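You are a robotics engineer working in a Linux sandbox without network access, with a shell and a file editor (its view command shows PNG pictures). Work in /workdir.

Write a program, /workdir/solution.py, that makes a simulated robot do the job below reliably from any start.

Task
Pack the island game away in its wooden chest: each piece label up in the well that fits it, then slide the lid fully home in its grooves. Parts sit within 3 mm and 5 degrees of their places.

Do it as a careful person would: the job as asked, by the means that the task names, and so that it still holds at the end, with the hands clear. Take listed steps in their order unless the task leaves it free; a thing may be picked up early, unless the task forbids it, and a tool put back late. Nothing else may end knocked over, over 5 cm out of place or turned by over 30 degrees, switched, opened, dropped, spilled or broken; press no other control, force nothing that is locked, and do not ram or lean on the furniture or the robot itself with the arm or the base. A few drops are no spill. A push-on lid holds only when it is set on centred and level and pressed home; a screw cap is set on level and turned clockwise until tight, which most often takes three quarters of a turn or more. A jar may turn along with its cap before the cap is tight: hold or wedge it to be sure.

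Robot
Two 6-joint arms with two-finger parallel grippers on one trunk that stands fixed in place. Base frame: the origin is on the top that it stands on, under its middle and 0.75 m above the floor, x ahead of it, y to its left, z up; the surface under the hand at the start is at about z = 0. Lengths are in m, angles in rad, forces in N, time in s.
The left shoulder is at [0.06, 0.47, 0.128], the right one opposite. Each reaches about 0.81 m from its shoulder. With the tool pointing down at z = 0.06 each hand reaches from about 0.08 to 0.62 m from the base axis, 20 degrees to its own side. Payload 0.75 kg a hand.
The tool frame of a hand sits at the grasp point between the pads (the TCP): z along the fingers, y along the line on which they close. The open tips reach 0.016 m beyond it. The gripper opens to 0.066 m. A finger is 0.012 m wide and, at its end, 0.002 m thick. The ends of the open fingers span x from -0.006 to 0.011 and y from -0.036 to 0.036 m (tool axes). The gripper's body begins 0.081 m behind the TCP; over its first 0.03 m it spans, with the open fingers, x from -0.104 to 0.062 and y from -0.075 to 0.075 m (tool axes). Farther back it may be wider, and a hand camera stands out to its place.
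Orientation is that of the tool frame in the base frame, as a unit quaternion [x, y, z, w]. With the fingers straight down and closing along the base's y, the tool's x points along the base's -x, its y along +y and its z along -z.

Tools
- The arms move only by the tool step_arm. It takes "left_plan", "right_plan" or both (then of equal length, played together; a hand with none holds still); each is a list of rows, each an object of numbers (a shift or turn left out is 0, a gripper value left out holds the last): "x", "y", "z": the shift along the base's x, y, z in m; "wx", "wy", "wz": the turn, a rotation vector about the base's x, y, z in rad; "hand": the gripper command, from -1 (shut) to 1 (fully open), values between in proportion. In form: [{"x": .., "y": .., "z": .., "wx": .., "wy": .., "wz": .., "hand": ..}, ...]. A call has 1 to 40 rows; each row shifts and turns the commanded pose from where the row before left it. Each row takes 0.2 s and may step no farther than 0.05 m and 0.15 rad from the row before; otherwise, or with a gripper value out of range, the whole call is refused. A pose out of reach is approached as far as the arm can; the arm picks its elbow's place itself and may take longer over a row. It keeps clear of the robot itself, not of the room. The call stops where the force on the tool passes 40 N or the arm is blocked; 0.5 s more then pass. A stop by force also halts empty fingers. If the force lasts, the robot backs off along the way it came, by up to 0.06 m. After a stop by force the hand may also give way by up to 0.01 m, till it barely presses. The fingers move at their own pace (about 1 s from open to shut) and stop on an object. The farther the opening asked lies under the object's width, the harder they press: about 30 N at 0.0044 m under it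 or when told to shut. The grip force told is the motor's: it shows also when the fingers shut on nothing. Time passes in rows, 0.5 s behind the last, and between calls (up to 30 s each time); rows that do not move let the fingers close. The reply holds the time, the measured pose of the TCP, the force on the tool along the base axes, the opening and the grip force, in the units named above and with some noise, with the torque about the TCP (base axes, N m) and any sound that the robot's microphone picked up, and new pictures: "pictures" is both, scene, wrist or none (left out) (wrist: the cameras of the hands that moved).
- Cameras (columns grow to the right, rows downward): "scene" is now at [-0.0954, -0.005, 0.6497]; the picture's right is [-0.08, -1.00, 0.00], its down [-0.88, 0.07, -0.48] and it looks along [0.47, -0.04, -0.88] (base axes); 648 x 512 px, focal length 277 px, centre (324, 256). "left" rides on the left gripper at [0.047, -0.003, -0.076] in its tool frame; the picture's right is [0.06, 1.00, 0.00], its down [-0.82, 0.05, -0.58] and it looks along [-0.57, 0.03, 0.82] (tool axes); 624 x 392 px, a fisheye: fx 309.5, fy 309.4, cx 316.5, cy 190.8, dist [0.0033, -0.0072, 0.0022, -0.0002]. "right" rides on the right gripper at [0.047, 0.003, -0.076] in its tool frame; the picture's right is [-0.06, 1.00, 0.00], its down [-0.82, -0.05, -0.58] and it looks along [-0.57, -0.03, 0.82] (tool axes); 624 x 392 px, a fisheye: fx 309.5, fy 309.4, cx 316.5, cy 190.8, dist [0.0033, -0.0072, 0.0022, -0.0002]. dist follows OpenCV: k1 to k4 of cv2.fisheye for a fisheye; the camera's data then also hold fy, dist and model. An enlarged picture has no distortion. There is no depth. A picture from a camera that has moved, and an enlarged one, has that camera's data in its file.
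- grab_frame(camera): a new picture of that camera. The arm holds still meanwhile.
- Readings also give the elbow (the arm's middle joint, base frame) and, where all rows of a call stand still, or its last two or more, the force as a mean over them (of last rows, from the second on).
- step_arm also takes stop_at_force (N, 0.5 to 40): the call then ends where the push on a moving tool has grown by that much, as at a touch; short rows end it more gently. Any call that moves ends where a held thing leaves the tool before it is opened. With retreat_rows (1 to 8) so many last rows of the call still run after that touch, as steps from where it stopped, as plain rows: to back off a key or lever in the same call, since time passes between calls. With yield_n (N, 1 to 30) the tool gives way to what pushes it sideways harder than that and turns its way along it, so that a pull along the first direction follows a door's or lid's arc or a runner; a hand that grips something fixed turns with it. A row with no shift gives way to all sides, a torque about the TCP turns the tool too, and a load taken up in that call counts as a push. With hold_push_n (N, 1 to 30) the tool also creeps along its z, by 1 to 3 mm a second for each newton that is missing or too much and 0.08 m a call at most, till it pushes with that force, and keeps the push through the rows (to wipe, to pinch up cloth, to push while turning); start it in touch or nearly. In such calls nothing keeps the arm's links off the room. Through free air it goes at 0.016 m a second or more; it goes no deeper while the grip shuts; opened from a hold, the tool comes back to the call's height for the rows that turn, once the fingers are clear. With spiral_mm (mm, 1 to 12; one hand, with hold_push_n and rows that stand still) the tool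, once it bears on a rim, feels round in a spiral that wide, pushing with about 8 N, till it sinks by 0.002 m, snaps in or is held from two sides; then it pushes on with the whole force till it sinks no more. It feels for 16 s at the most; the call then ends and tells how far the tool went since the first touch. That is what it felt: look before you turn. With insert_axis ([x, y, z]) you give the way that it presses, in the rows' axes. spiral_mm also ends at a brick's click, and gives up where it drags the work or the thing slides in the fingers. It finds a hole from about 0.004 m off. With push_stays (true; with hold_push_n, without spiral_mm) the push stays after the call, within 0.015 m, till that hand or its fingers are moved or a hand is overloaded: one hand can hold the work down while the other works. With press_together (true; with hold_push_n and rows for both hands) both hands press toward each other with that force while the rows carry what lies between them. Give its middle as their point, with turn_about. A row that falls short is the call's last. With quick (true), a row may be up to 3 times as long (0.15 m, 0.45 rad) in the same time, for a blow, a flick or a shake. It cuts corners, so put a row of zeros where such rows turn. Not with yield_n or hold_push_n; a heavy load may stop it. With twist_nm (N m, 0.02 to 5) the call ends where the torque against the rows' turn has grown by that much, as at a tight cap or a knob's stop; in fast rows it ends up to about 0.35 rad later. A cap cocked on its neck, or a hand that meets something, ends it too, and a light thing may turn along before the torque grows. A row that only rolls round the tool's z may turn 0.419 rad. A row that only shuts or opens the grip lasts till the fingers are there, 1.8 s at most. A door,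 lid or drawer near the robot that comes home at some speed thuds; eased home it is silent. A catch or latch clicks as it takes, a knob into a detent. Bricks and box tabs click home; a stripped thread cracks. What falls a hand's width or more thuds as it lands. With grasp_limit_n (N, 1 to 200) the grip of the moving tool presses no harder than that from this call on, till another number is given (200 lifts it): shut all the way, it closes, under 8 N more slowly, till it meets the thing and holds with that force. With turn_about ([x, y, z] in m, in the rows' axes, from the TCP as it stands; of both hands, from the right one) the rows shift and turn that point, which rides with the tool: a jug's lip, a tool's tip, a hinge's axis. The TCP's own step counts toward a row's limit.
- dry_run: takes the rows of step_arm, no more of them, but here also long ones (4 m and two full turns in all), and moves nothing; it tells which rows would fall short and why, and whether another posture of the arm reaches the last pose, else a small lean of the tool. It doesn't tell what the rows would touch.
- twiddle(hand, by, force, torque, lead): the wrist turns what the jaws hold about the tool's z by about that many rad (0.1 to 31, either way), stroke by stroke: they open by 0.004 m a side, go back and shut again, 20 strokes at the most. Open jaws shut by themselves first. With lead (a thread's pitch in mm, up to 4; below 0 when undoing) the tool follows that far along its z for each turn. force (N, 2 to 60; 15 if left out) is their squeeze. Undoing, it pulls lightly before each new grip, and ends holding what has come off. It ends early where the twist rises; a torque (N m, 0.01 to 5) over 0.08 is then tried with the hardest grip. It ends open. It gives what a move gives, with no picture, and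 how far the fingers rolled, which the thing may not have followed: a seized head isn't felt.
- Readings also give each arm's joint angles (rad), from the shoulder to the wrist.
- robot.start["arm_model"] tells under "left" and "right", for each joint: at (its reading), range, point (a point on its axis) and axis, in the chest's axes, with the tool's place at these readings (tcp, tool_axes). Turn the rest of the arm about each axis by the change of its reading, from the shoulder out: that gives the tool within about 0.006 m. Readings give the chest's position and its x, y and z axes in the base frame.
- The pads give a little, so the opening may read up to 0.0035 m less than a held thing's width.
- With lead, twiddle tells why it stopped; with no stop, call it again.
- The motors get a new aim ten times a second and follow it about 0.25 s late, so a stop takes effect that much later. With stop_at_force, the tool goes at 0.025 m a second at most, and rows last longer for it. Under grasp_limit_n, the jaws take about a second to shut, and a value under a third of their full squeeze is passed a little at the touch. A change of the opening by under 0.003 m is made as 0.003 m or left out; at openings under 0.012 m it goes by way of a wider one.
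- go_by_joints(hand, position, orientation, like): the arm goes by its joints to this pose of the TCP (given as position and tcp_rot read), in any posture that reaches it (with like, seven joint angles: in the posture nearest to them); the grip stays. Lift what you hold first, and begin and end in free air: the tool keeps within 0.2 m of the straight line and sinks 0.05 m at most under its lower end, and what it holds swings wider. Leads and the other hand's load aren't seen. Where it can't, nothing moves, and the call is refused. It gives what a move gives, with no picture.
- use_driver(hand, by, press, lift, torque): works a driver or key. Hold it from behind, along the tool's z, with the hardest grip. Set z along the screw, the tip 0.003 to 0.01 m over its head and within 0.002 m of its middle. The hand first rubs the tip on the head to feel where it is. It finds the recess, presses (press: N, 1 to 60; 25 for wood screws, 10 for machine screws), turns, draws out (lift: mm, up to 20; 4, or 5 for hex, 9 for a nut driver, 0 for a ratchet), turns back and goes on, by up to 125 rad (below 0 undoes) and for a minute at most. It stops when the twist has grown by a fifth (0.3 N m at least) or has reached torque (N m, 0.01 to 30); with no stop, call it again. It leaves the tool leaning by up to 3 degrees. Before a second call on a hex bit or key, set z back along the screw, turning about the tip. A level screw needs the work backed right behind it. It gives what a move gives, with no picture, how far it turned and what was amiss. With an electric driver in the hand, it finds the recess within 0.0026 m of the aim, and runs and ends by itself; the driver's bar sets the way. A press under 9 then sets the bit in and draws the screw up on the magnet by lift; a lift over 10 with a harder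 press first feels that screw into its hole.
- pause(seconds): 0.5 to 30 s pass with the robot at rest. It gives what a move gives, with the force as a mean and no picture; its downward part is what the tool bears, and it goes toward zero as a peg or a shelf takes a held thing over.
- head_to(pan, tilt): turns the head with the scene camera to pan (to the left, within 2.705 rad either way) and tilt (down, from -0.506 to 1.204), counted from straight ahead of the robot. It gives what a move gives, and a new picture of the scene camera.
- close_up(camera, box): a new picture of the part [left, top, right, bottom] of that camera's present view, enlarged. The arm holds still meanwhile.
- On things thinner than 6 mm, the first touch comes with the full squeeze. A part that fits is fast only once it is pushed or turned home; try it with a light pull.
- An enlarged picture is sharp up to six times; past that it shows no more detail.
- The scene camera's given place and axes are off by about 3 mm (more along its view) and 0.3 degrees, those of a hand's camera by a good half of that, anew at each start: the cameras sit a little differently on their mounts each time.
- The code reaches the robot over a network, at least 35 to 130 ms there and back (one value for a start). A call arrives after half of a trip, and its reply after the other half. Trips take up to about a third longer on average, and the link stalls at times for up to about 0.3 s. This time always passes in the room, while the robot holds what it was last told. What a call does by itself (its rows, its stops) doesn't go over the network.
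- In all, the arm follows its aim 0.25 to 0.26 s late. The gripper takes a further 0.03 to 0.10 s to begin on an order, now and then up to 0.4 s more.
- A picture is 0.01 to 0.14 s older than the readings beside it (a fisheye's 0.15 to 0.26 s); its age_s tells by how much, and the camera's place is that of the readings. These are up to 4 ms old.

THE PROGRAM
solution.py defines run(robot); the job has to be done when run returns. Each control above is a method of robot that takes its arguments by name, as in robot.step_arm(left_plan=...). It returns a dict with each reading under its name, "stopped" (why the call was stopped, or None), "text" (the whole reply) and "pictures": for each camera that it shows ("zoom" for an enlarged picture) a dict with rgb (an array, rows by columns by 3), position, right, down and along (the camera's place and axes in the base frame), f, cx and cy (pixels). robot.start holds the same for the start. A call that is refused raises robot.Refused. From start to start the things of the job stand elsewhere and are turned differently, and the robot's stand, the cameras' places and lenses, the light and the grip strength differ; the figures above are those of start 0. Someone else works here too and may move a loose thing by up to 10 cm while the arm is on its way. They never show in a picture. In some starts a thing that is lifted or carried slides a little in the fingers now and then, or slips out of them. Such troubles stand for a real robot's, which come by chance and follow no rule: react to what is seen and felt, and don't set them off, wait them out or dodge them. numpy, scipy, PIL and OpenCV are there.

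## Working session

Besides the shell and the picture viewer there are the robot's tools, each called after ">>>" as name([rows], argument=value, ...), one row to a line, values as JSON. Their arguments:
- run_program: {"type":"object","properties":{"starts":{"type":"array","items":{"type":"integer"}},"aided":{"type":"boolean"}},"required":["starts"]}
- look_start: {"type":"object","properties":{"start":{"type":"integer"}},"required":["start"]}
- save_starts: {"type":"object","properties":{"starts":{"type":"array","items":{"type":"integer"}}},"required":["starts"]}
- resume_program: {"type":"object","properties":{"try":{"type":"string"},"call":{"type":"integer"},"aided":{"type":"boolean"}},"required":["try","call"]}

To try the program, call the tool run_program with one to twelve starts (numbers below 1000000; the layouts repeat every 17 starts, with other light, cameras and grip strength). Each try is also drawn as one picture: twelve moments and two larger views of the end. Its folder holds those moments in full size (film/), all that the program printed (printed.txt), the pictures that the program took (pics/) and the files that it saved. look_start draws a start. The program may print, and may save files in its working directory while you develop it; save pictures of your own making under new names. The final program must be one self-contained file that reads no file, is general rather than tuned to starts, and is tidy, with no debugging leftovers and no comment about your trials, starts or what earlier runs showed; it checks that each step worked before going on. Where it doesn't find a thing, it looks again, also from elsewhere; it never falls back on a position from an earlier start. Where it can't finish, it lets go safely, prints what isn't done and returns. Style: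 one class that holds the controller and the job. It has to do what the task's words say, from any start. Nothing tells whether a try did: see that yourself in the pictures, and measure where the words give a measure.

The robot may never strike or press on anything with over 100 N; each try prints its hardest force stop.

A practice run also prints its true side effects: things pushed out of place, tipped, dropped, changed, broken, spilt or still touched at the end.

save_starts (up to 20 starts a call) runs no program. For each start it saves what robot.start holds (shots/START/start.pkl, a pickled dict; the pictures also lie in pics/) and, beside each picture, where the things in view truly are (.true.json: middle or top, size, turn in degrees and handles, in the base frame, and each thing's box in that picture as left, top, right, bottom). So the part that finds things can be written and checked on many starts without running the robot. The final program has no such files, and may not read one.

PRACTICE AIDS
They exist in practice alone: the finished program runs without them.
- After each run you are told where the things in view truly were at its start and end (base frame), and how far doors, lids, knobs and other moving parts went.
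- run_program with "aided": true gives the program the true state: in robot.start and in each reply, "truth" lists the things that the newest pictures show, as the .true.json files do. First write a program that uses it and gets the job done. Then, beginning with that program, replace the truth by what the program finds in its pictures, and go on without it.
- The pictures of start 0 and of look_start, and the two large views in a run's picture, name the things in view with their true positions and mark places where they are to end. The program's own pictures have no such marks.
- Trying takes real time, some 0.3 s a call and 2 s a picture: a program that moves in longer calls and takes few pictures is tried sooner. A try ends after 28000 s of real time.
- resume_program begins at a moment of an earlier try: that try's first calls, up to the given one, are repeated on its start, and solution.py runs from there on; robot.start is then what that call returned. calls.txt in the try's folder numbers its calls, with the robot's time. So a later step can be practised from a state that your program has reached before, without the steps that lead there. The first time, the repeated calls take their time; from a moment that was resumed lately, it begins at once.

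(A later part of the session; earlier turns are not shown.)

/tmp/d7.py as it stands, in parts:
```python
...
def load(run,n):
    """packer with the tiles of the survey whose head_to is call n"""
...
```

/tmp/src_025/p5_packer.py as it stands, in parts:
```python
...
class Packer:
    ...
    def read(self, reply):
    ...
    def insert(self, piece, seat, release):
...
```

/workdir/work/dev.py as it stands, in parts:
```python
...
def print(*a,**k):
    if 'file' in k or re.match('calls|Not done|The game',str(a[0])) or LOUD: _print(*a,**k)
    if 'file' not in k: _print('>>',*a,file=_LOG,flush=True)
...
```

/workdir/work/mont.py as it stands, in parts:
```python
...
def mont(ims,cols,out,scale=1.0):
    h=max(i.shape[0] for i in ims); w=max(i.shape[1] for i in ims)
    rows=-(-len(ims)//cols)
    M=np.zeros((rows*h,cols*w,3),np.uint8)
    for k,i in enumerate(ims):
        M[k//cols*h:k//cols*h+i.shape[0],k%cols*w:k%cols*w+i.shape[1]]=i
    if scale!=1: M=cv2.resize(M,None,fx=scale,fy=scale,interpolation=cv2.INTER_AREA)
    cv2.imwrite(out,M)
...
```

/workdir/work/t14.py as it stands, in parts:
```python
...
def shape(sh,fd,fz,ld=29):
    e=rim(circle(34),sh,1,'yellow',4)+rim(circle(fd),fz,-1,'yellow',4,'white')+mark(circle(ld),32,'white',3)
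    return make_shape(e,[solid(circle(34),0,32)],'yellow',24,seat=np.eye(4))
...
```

View /workdir/work/rev_open.png

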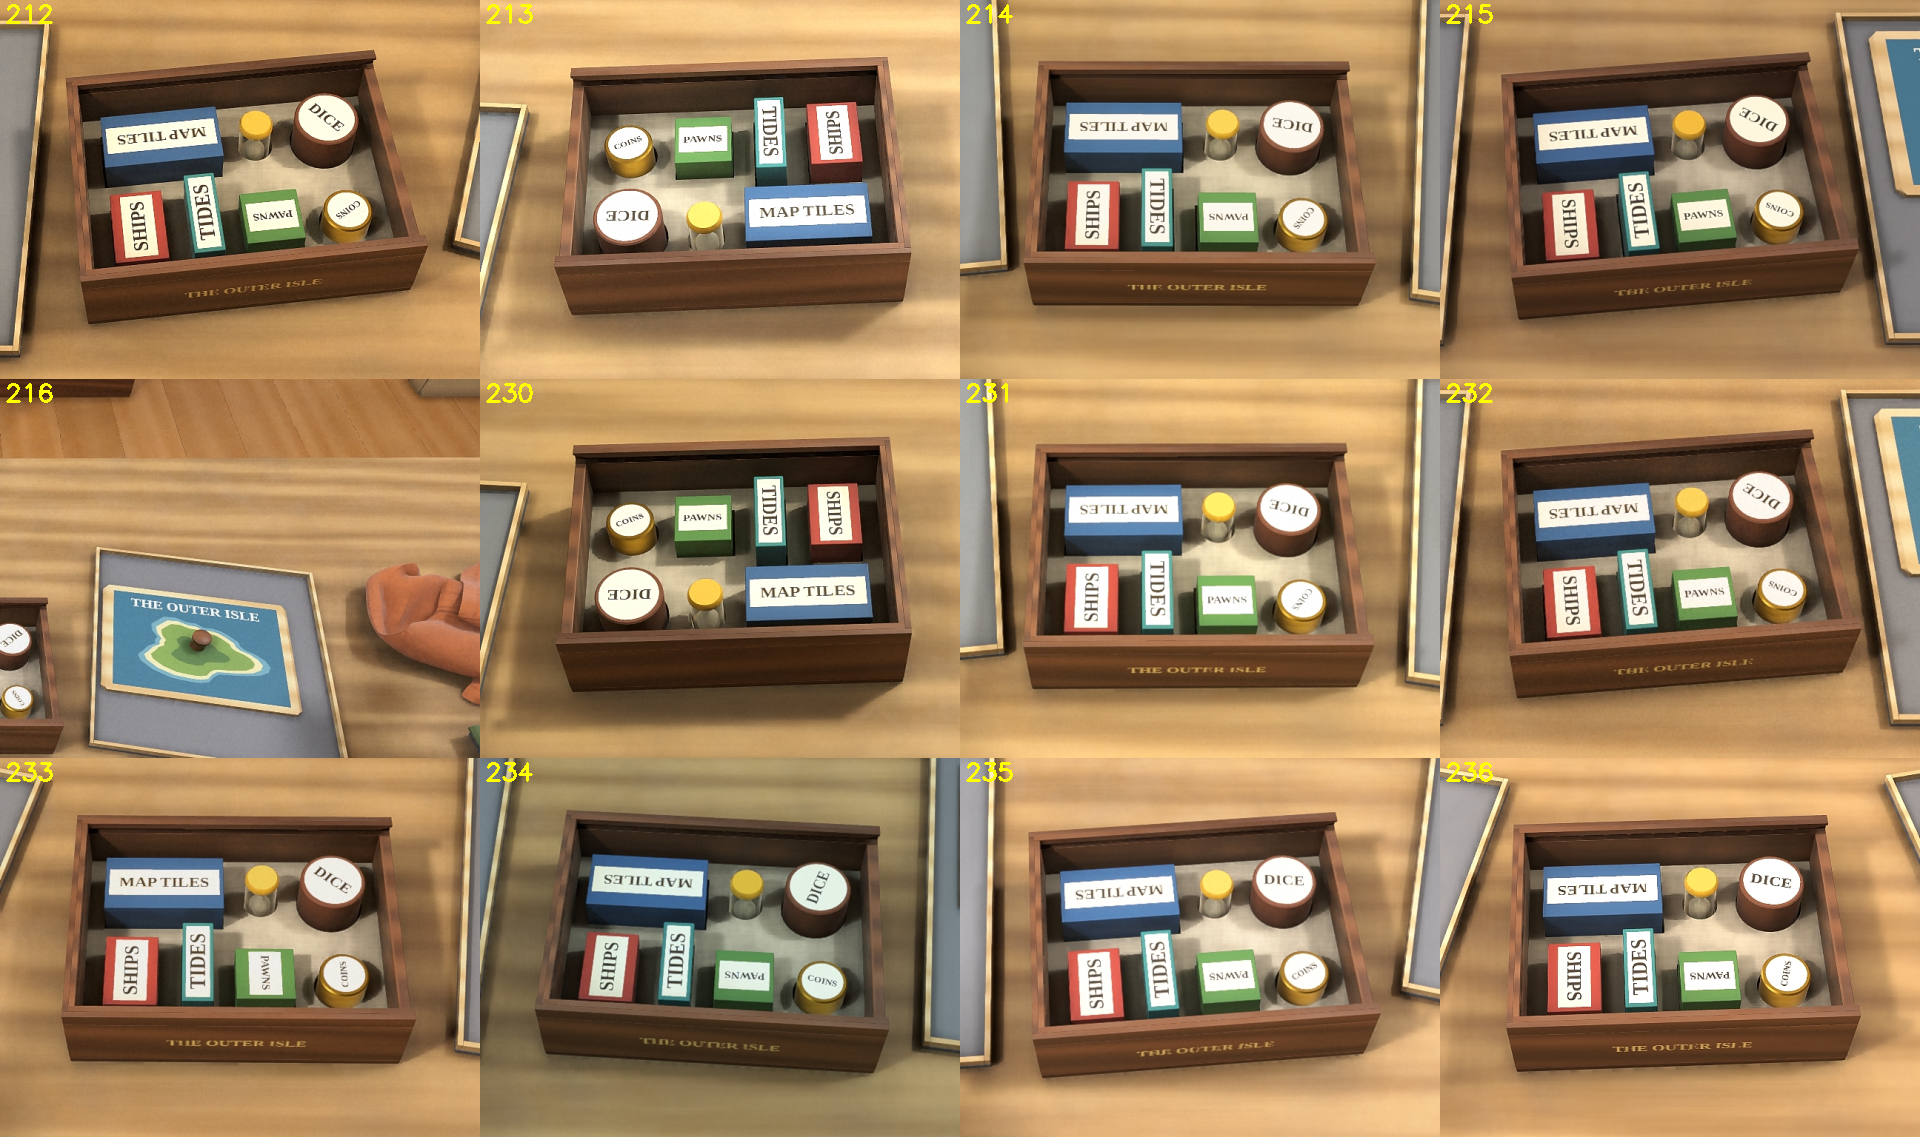

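View /workdir/runs/026_start215/film.png

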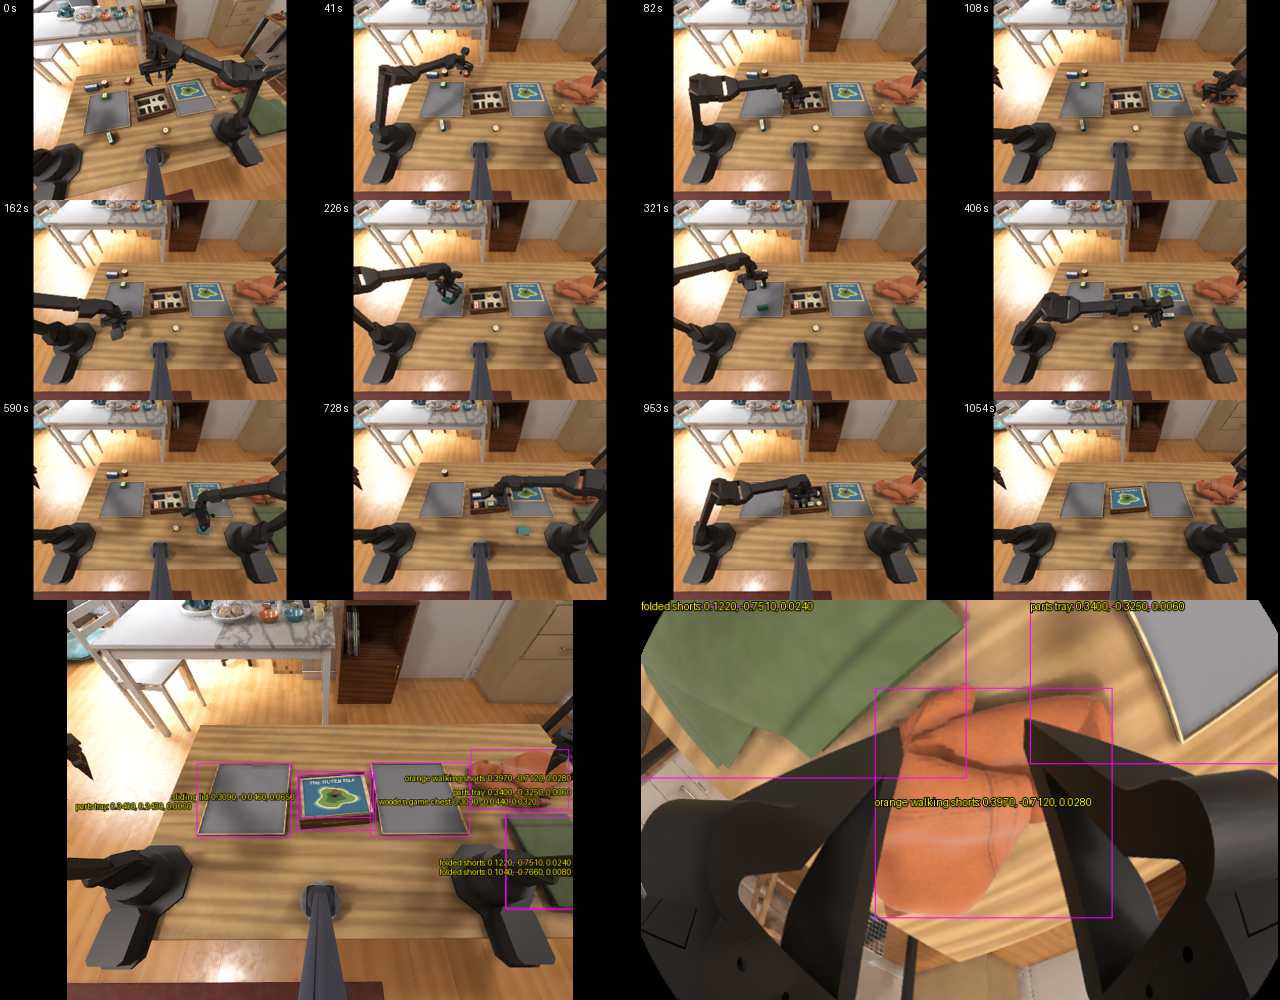

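```bash
cd /workdir && ls runs/026_start216/pics/*zoom.png | xargs -n1 basename | tr '\n' ' '; echo; ls runs/026_start232/pics/*.png | xargs -n1 basename | tail -42 | tr '\n' ' '
```

```text
006_zoom.png 007_zoom.png 008_zoom.png 009_zoom.png 010_zoom.png 011_zoom.png 210_zoom.png 218_zoom.png 220_zoom.png 221_zoom.png 222_zoom.png 223_zoom.png 224_zoom.png 225_zoom.png 259_zoom.png 261_zoom.png 263_zoom.png 265_zoom.png 267_zoom.png 270_zoom.png 277_zoom.png 
181_right.png 183_right.png 185_right.png 188_left.png 189_left.png 193_left.png 197_left.png 200_right.png 201_right.png 204_right.png 206_right.png 209_right.png 212_right.png 215_right.png 218_right.png 220_right.png 222_right.png 225_zoom.png 226_right.png 227_right.png 228_right.png 231_right.png 233_right.png 236_right.png 237_left.png 242_right.png 244_left.png 246_left.png 250_left.png 254_left.png 258_left.png 262_left.png 266_left.png 271_zoom.png 273_zoom.png 275_zoom.png 277_zoom.png 279_zoom.png 281_zoom.png 283_zoom.png 286_right.png 291_zoom.png 
```

View /workdir/work/rev_shut.png

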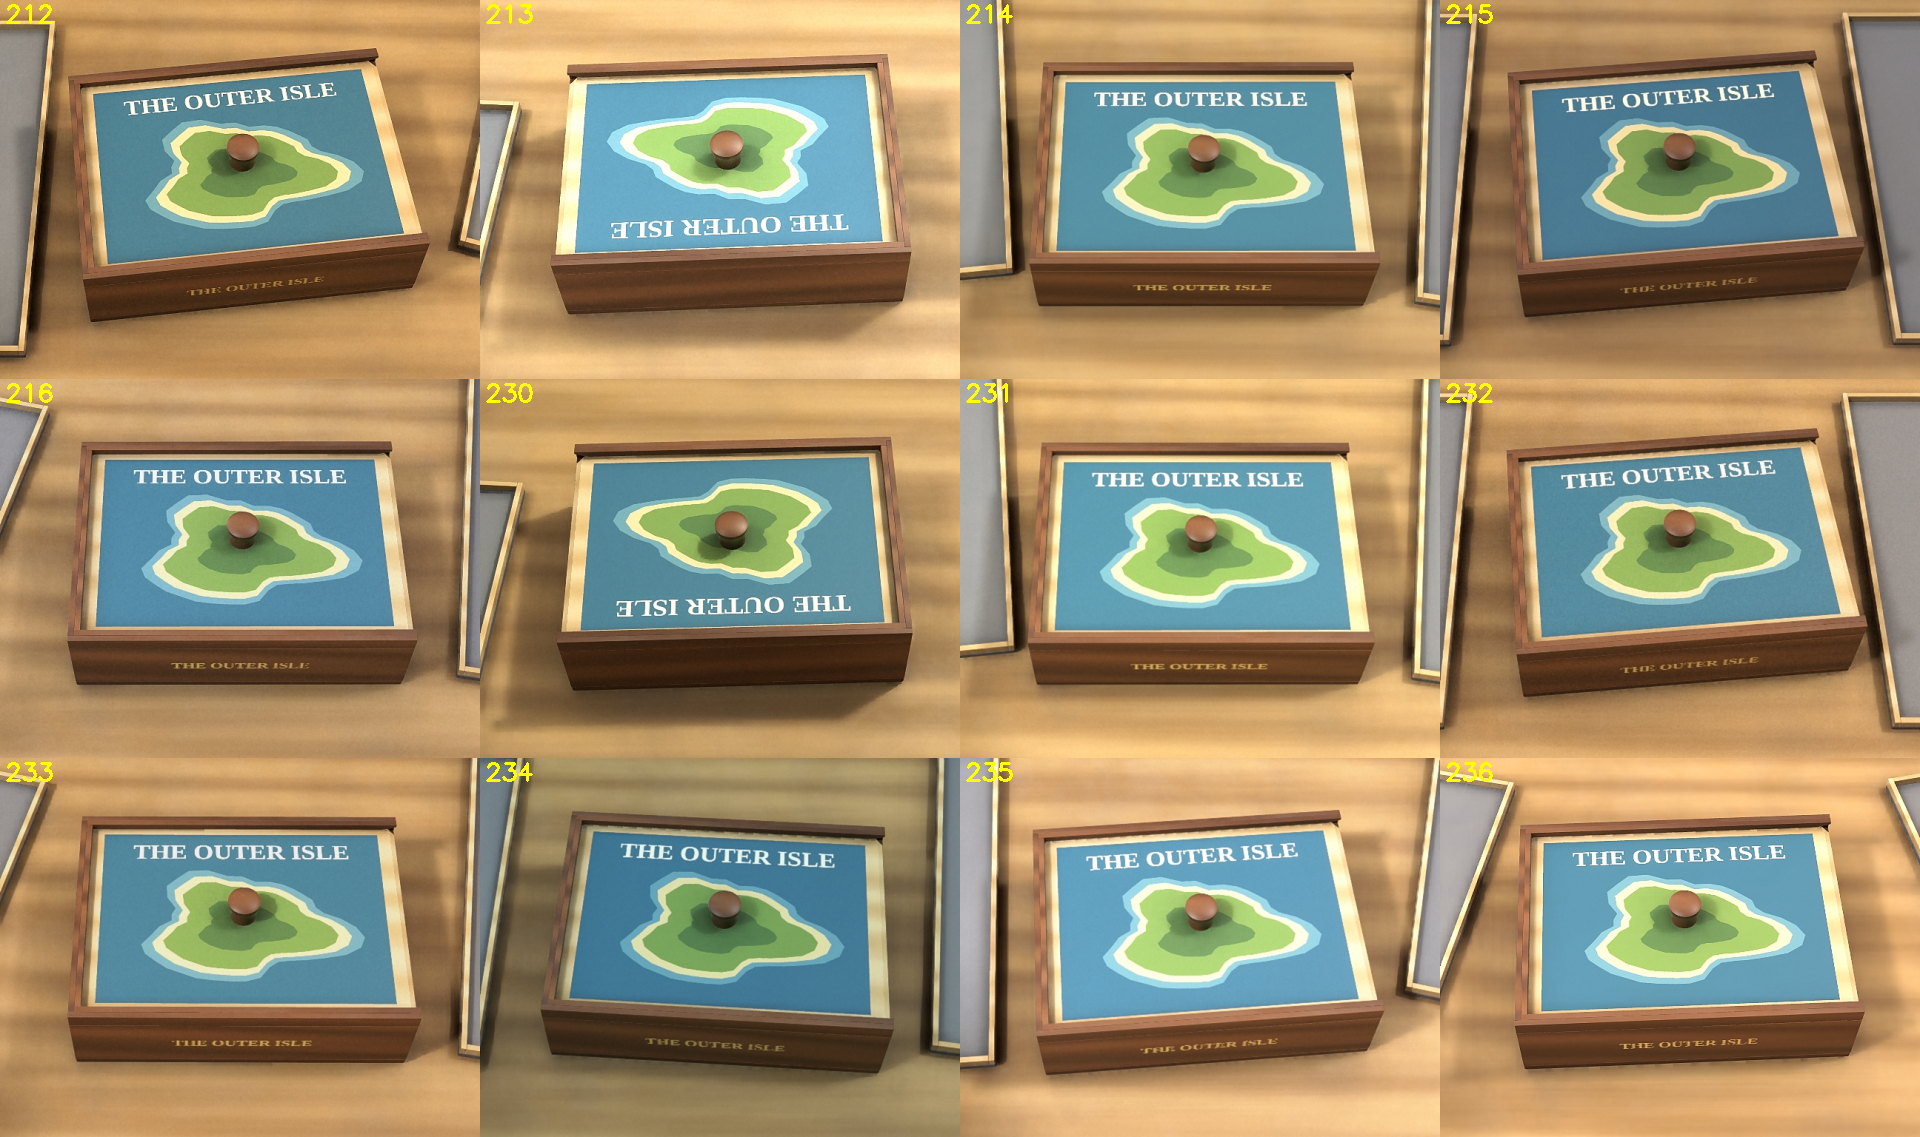

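```bash
cd /workdir && python3 - <<'E'
import sys,cv2
sys.path.insert(0,'work'); from mont import mont
fs=['runs/026_start216/pics/210_zoom.png']+['runs/026_start232/pics/%s.png'%n for n in '226_right 231_right 236_right 237_left 242_right 244_left 246_left 258_left'.split()]
ims=[]
for f in fs:
    im=cv2.imread(f); im=cv2.resize(im,(int(im.shape[1]*392/im.shape[0]),392)); cv2.putText(im,f[14:],(5,22),0,0.6,(0,255,255),2); ims.append(im)
mont(ims,3,'work/m.png')
E
```

```text
(no output)
```

View /workdir/work/m.png

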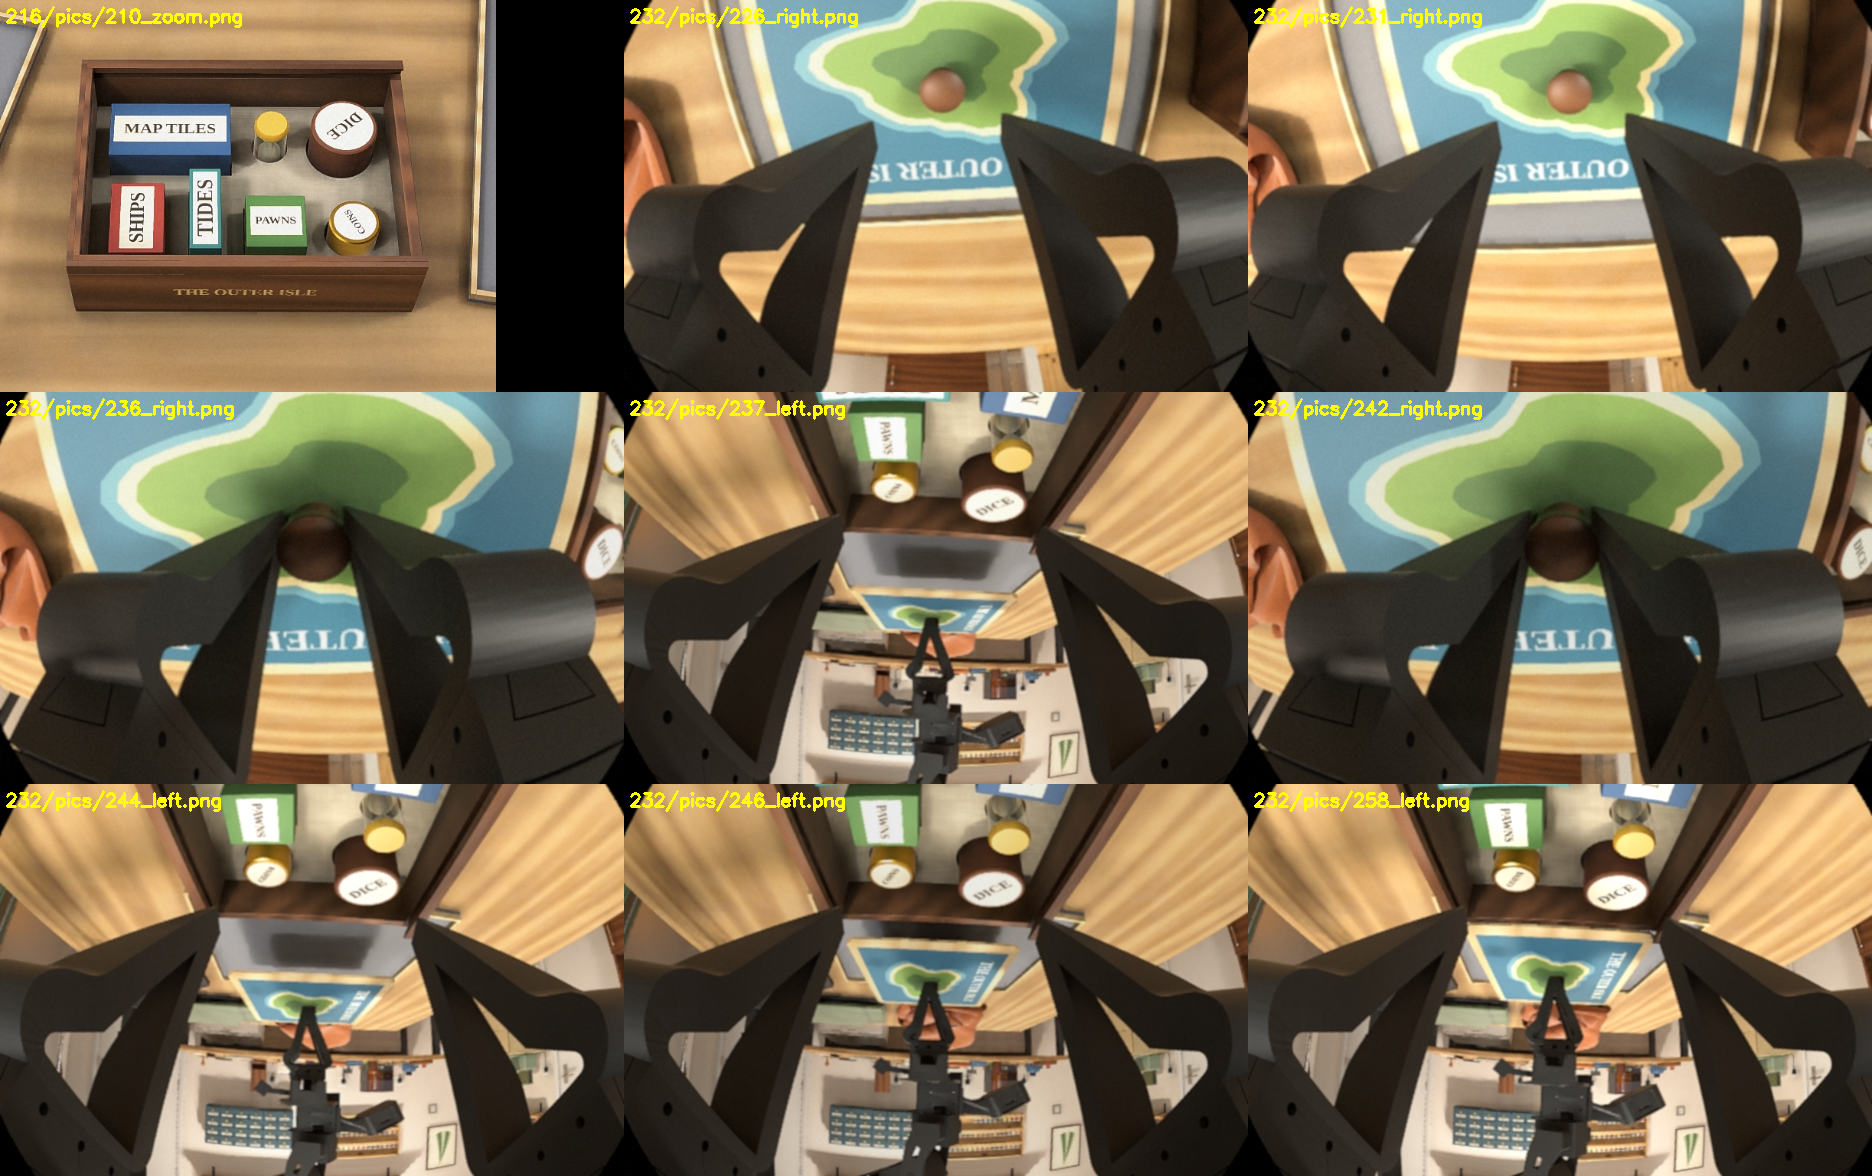

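```bash
cd /workdir && grep -h "timer" runs/02[13]_start*/dev.txt | grep -i "IDENTIFY\|DONE" | head -30; python3 - <<'E'
import json,glob
for t in json.load(open(glob.glob('/workdir/shots/0/pics/*scene.true.json')[0])):
    if isinstance(t,dict) and t.get('name') in('sand timer','coin tin'): print(t)
E
grep -l "IDENTIFY sand timer" runs/*/dev.txt
```

```text
#69 t222 IDENTIFY sand timer 4 True vs truth [ 1.6  2.9 -0.4] tilt 0 est tilt 0
#91 t270   DONE sand timer [-0.   0.3  0.2 -0.2 -0.1  0. ]
#74 t229 IDENTIFY sand timer 4 True vs truth [-0.3 -2.5  0.5] tilt 120 est tilt 60
#79 t266 IDENTIFY sand timer 4 True vs truth [-1.5 -3.3  0.7] tilt 120 est tilt 60
#115 t358   DONE sand timer [-0.2  0.4  0.2 -0.2  0.   0. ]
#54 t186 IDENTIFY sand timer 4 True vs truth [-2.3  1.3  1.5] tilt 0 est tilt 1
#59 t224 IDENTIFY sand timer 4 True vs truth [-3.3 -0.   0.8] tilt 0 est tilt 1
#75 t287 IDENTIFY sand timer 4 True vs truth [-4.2  1.6 -0. ] tilt 90 est tilt 89
#103 t363   DONE sand timer [ 0.6 -0.   0.2  0.   0.3 -0. ]
#60 t200 IDENTIFY sand timer 4 True vs truth [-3.5  0.4  0.4] tilt 75 est tilt 74
#88 t270   DONE sand timer [-0.5 -0.1 -0.1  0.2 -0.2  0. ]
#121 t494 IDENTIFY sand timer 4 True vs truth [-2.   2.1 -0.6] tilt 0 est tilt 1
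#142 t544   DONE sand timer [-0.1  0.2  0.2 -0.1 -0.2 -0. ]
#75 t229 IDENTIFY sand timer 4 True vs truth [0.3 1.3 0.6] tilt 82 est tilt 81
#104 t305   DONE sand timer [-0.1 -0.3  0.1  0.1 -0.1  0. ]
#76 t280 IDENTIFY sand timer 4 True vs truth [9.8 2.4 0.2] tilt 90 est tilt 90
#100 t356   DONE sand timer [-0.6  0.4  0.2 -0.1 -0.1 -0. ]
#97 t291 IDENTIFY sand timer 4 True vs truth [-2.1 -5.   1.5] tilt 90 est tilt 91
#126 t364   DONE sand timer [-0.  -0.   0.1  0.1 -0.1 -0. ]
#76 t254 IDENTIFY sand timer 4 True vs truth [ 1.  -1.9  1. ] tilt 90 est tilt 90
#107 t339   DONE sand timer [-0.7 -0.3  0.3 -0.  -0.4  0. ]
#72 t236 IDENTIFY sand timer 4 True vs truth [-1.   0.8  2.8] tilt 90 est tilt 90
#101 t314   DONE sand timer [ 0.5  0.4  0.2 -0.2  0.5  0. ]
#67 t226 IDENTIFY sand timer 4 True vs truth [-1.7 -1.2  0.1] tilt 90 est tilt 90
#99 t306   DONE sand timer [-0.1  0.4  0.2 -0.2 -0.2 -0. ]
#75 t232 IDENTIFY sand timer 4 True vs truth [-2.6  4.8  0.8] tilt 90 est tilt 89
#80 t267 IDENTIFY sand timer 4 True vs truth [-1.9  4.2  0.5] tilt 90 est tilt 90
#113 t347   DONE sand timer [-0.4  0.2  0.1 -0.1 -0.3  0. ]
runs/019_start1/dev.txt
runs/019_start126/dev.txt
runs/019_start4/dev.txt
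runs/020_start13/dev.txt
runs/021_start1/dev.txt
runs/021_start12/dev.txt
runs/021_start126/dev.txt
runs/021_start16/dev.txt
runs/021_start4/dev.txt
runs/021_start9/dev.txt
runs/023_start0/dev.txt
runs/023_start11/dev.txt
runs/023_start14/dev.txt
runs/023_start2/dev.txt
runs/023_start4/dev.txt
runs/023_start9/dev.txt
```

```bash
cd /workdir && python3 - <<'E'
import json,glob,pickle,re,cv2,sys
sys.path.insert(0,'work'); from mont import mont
j=json.load(open(glob.glob('/workdir/shots/0/pics/*scene.true.json')[0]))
j=j if isinstance(j,list) else next(v for v in j.values() if isinstance(v,list))
for t in j:
    if t.get('name') in('sand timer','coin tin'): print(t)
ims=[]
for f in sorted(glob.glob('runs/02[013]_start*/dev.txt')):
    s=open(f).read()
    if 'IDENTIFY sand timer' not in s: continue
    d=f[:-8]; log=pickle.load(open(d+'/log.pkl','rb'))
    tl=[t['tilt'] for n,_,_,q in log for t in (q.get('truth') or []) if t['name']=='sand timer']
    print(d,'last tilt',tl[-1])
    m=re.findall(r'#(\d+) t\d+\s+see (\w+) sand timer\s+OK.*tilt 90',s)
    m=[x for x in m if x[1]!='head']
    if m:
        n=int(m[-1][0]); q=[e for e in log if e[0]==n][0][3]
        t=[t for t in q['truth'] if t['name']=='sand timer'][0]
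        if not ims: print(t)
        im=cv2.imread(d+'/v%03d.jpg'%n)
        if im is not None: ims.append(im)
mont(ims[:6],3,'work/m.png')
E
```

```text
{'name': 'sand timer', 'centre': [0.007, -0.151, 0.022], 'size': [0.024, 0.024, 0.044], 'yaw': -1.0, 'tilt': 0, 'foot_top_z': [0.0, 0.044], 'box': [379, 337, 393, 352]}
{'name': 'coin tin', 'centre': [0.252, -0.354, 0.021], 'size': [0.034, 0.034, 0.032], 'yaw': 16.0, 'tilt': 0, 'foot_top_z': [0.005, 0.037], 'box': [436, 235, 453, 252]}
runs/020_start13 last tilt 180
{'name': 'sand timer', 'centre': [0.156, -0.331, 0.012], 'size': [0.024, 0.024, 0.044], 'yaw': -65.0, 'tilt': 90, 'foot_top_z': [-0.003, 0.027]}
runs/021_start1 last tilt 0
runs/021_start12 last tilt 180
runs/021_start126 last tilt 0
runs/021_start16 last tilt 0
runs/021_start4 last tilt 0
runs/021_start9 last tilt 180
runs/023_start0 last tilt 0
runs/023_start11 last tilt 180
runs/023_start14 last tilt 180
runs/023_start2 last tilt 0
runs/023_start4 last tilt 180
runs/023_start9 last tilt 180
```

View /workdir/work/m.png

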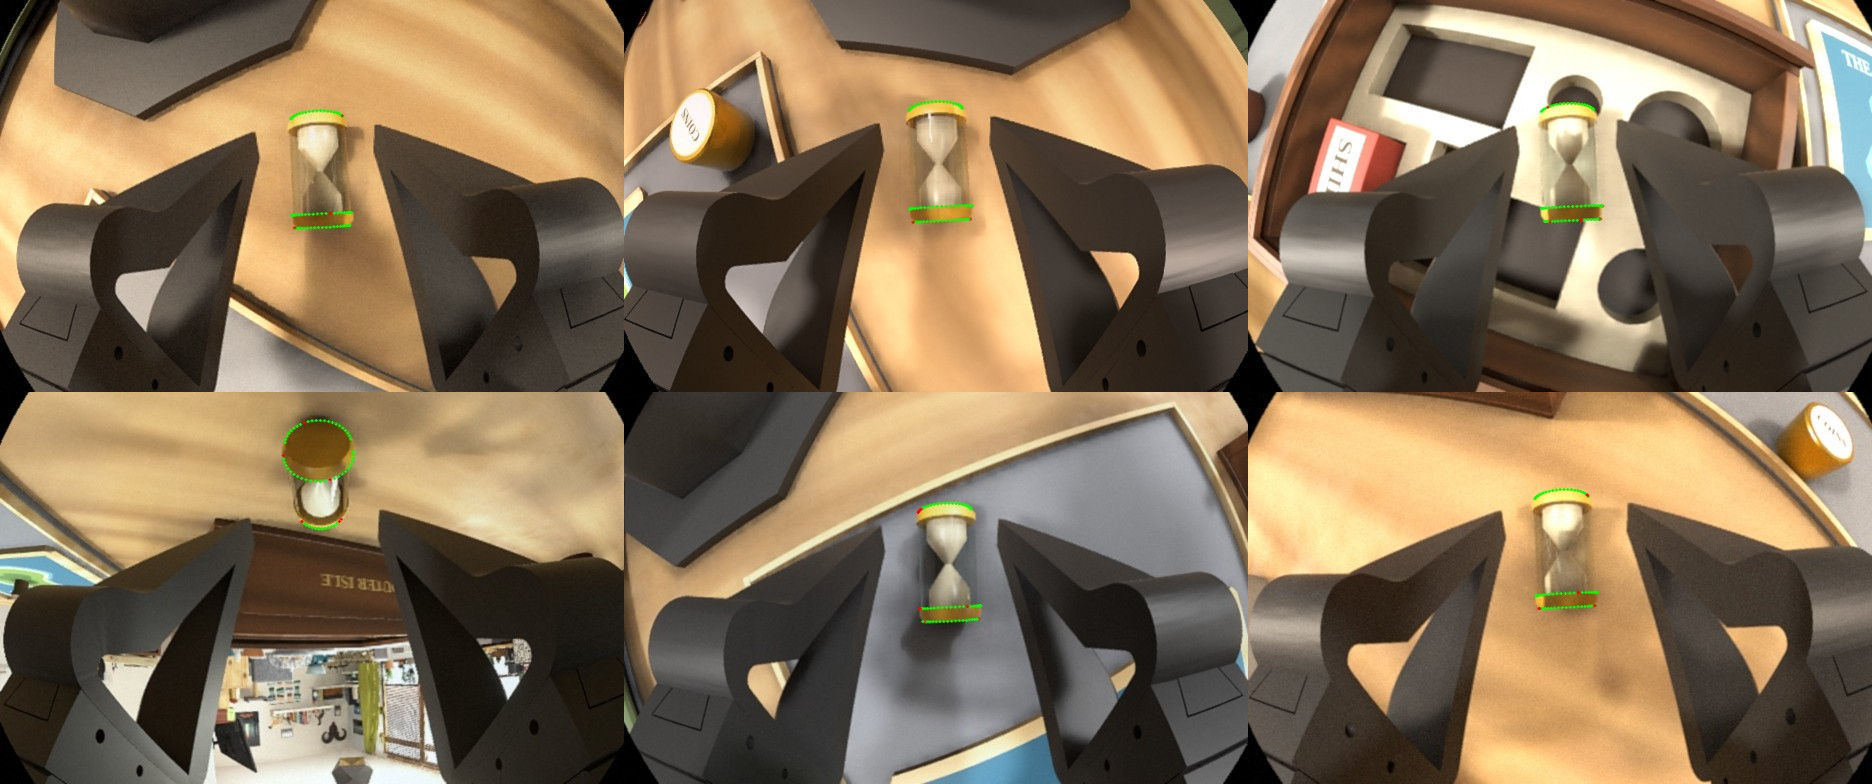

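```bash
cd /workdir && cmp solution.py runs/025_start200/solution.py && cmp solution.py runs/026_start236/solution.py && echo same; grep -c "^class " solution.py; grep -nE "truth|open\(|imwrite|pickle|DEV|TODO|sleep" solution.py; echo "slip-outs per try:"; grep -c "left the tool" runs/02[56]_start*/printed.txt | grep -v ":0"; echo "tries with a thing out of place:"; grep -lE "not where it was|has moved" runs/02[56]_start*/printed.txt | wc -l; grep -l "The game is packed" runs/02[56]_start*/printed.txt | wc -l
```

```text
same
1
slip-outs per try:
runs/025_start200/printed.txt:1
runs/025_start201/printed.txt:1
runs/025_start203/printed.txt:2
runs/025_start206/printed.txt:2
runs/026_start212/printed.txt:1
runs/026_start215/printed.txt:3
tries with a thing out of place:
10
24
```

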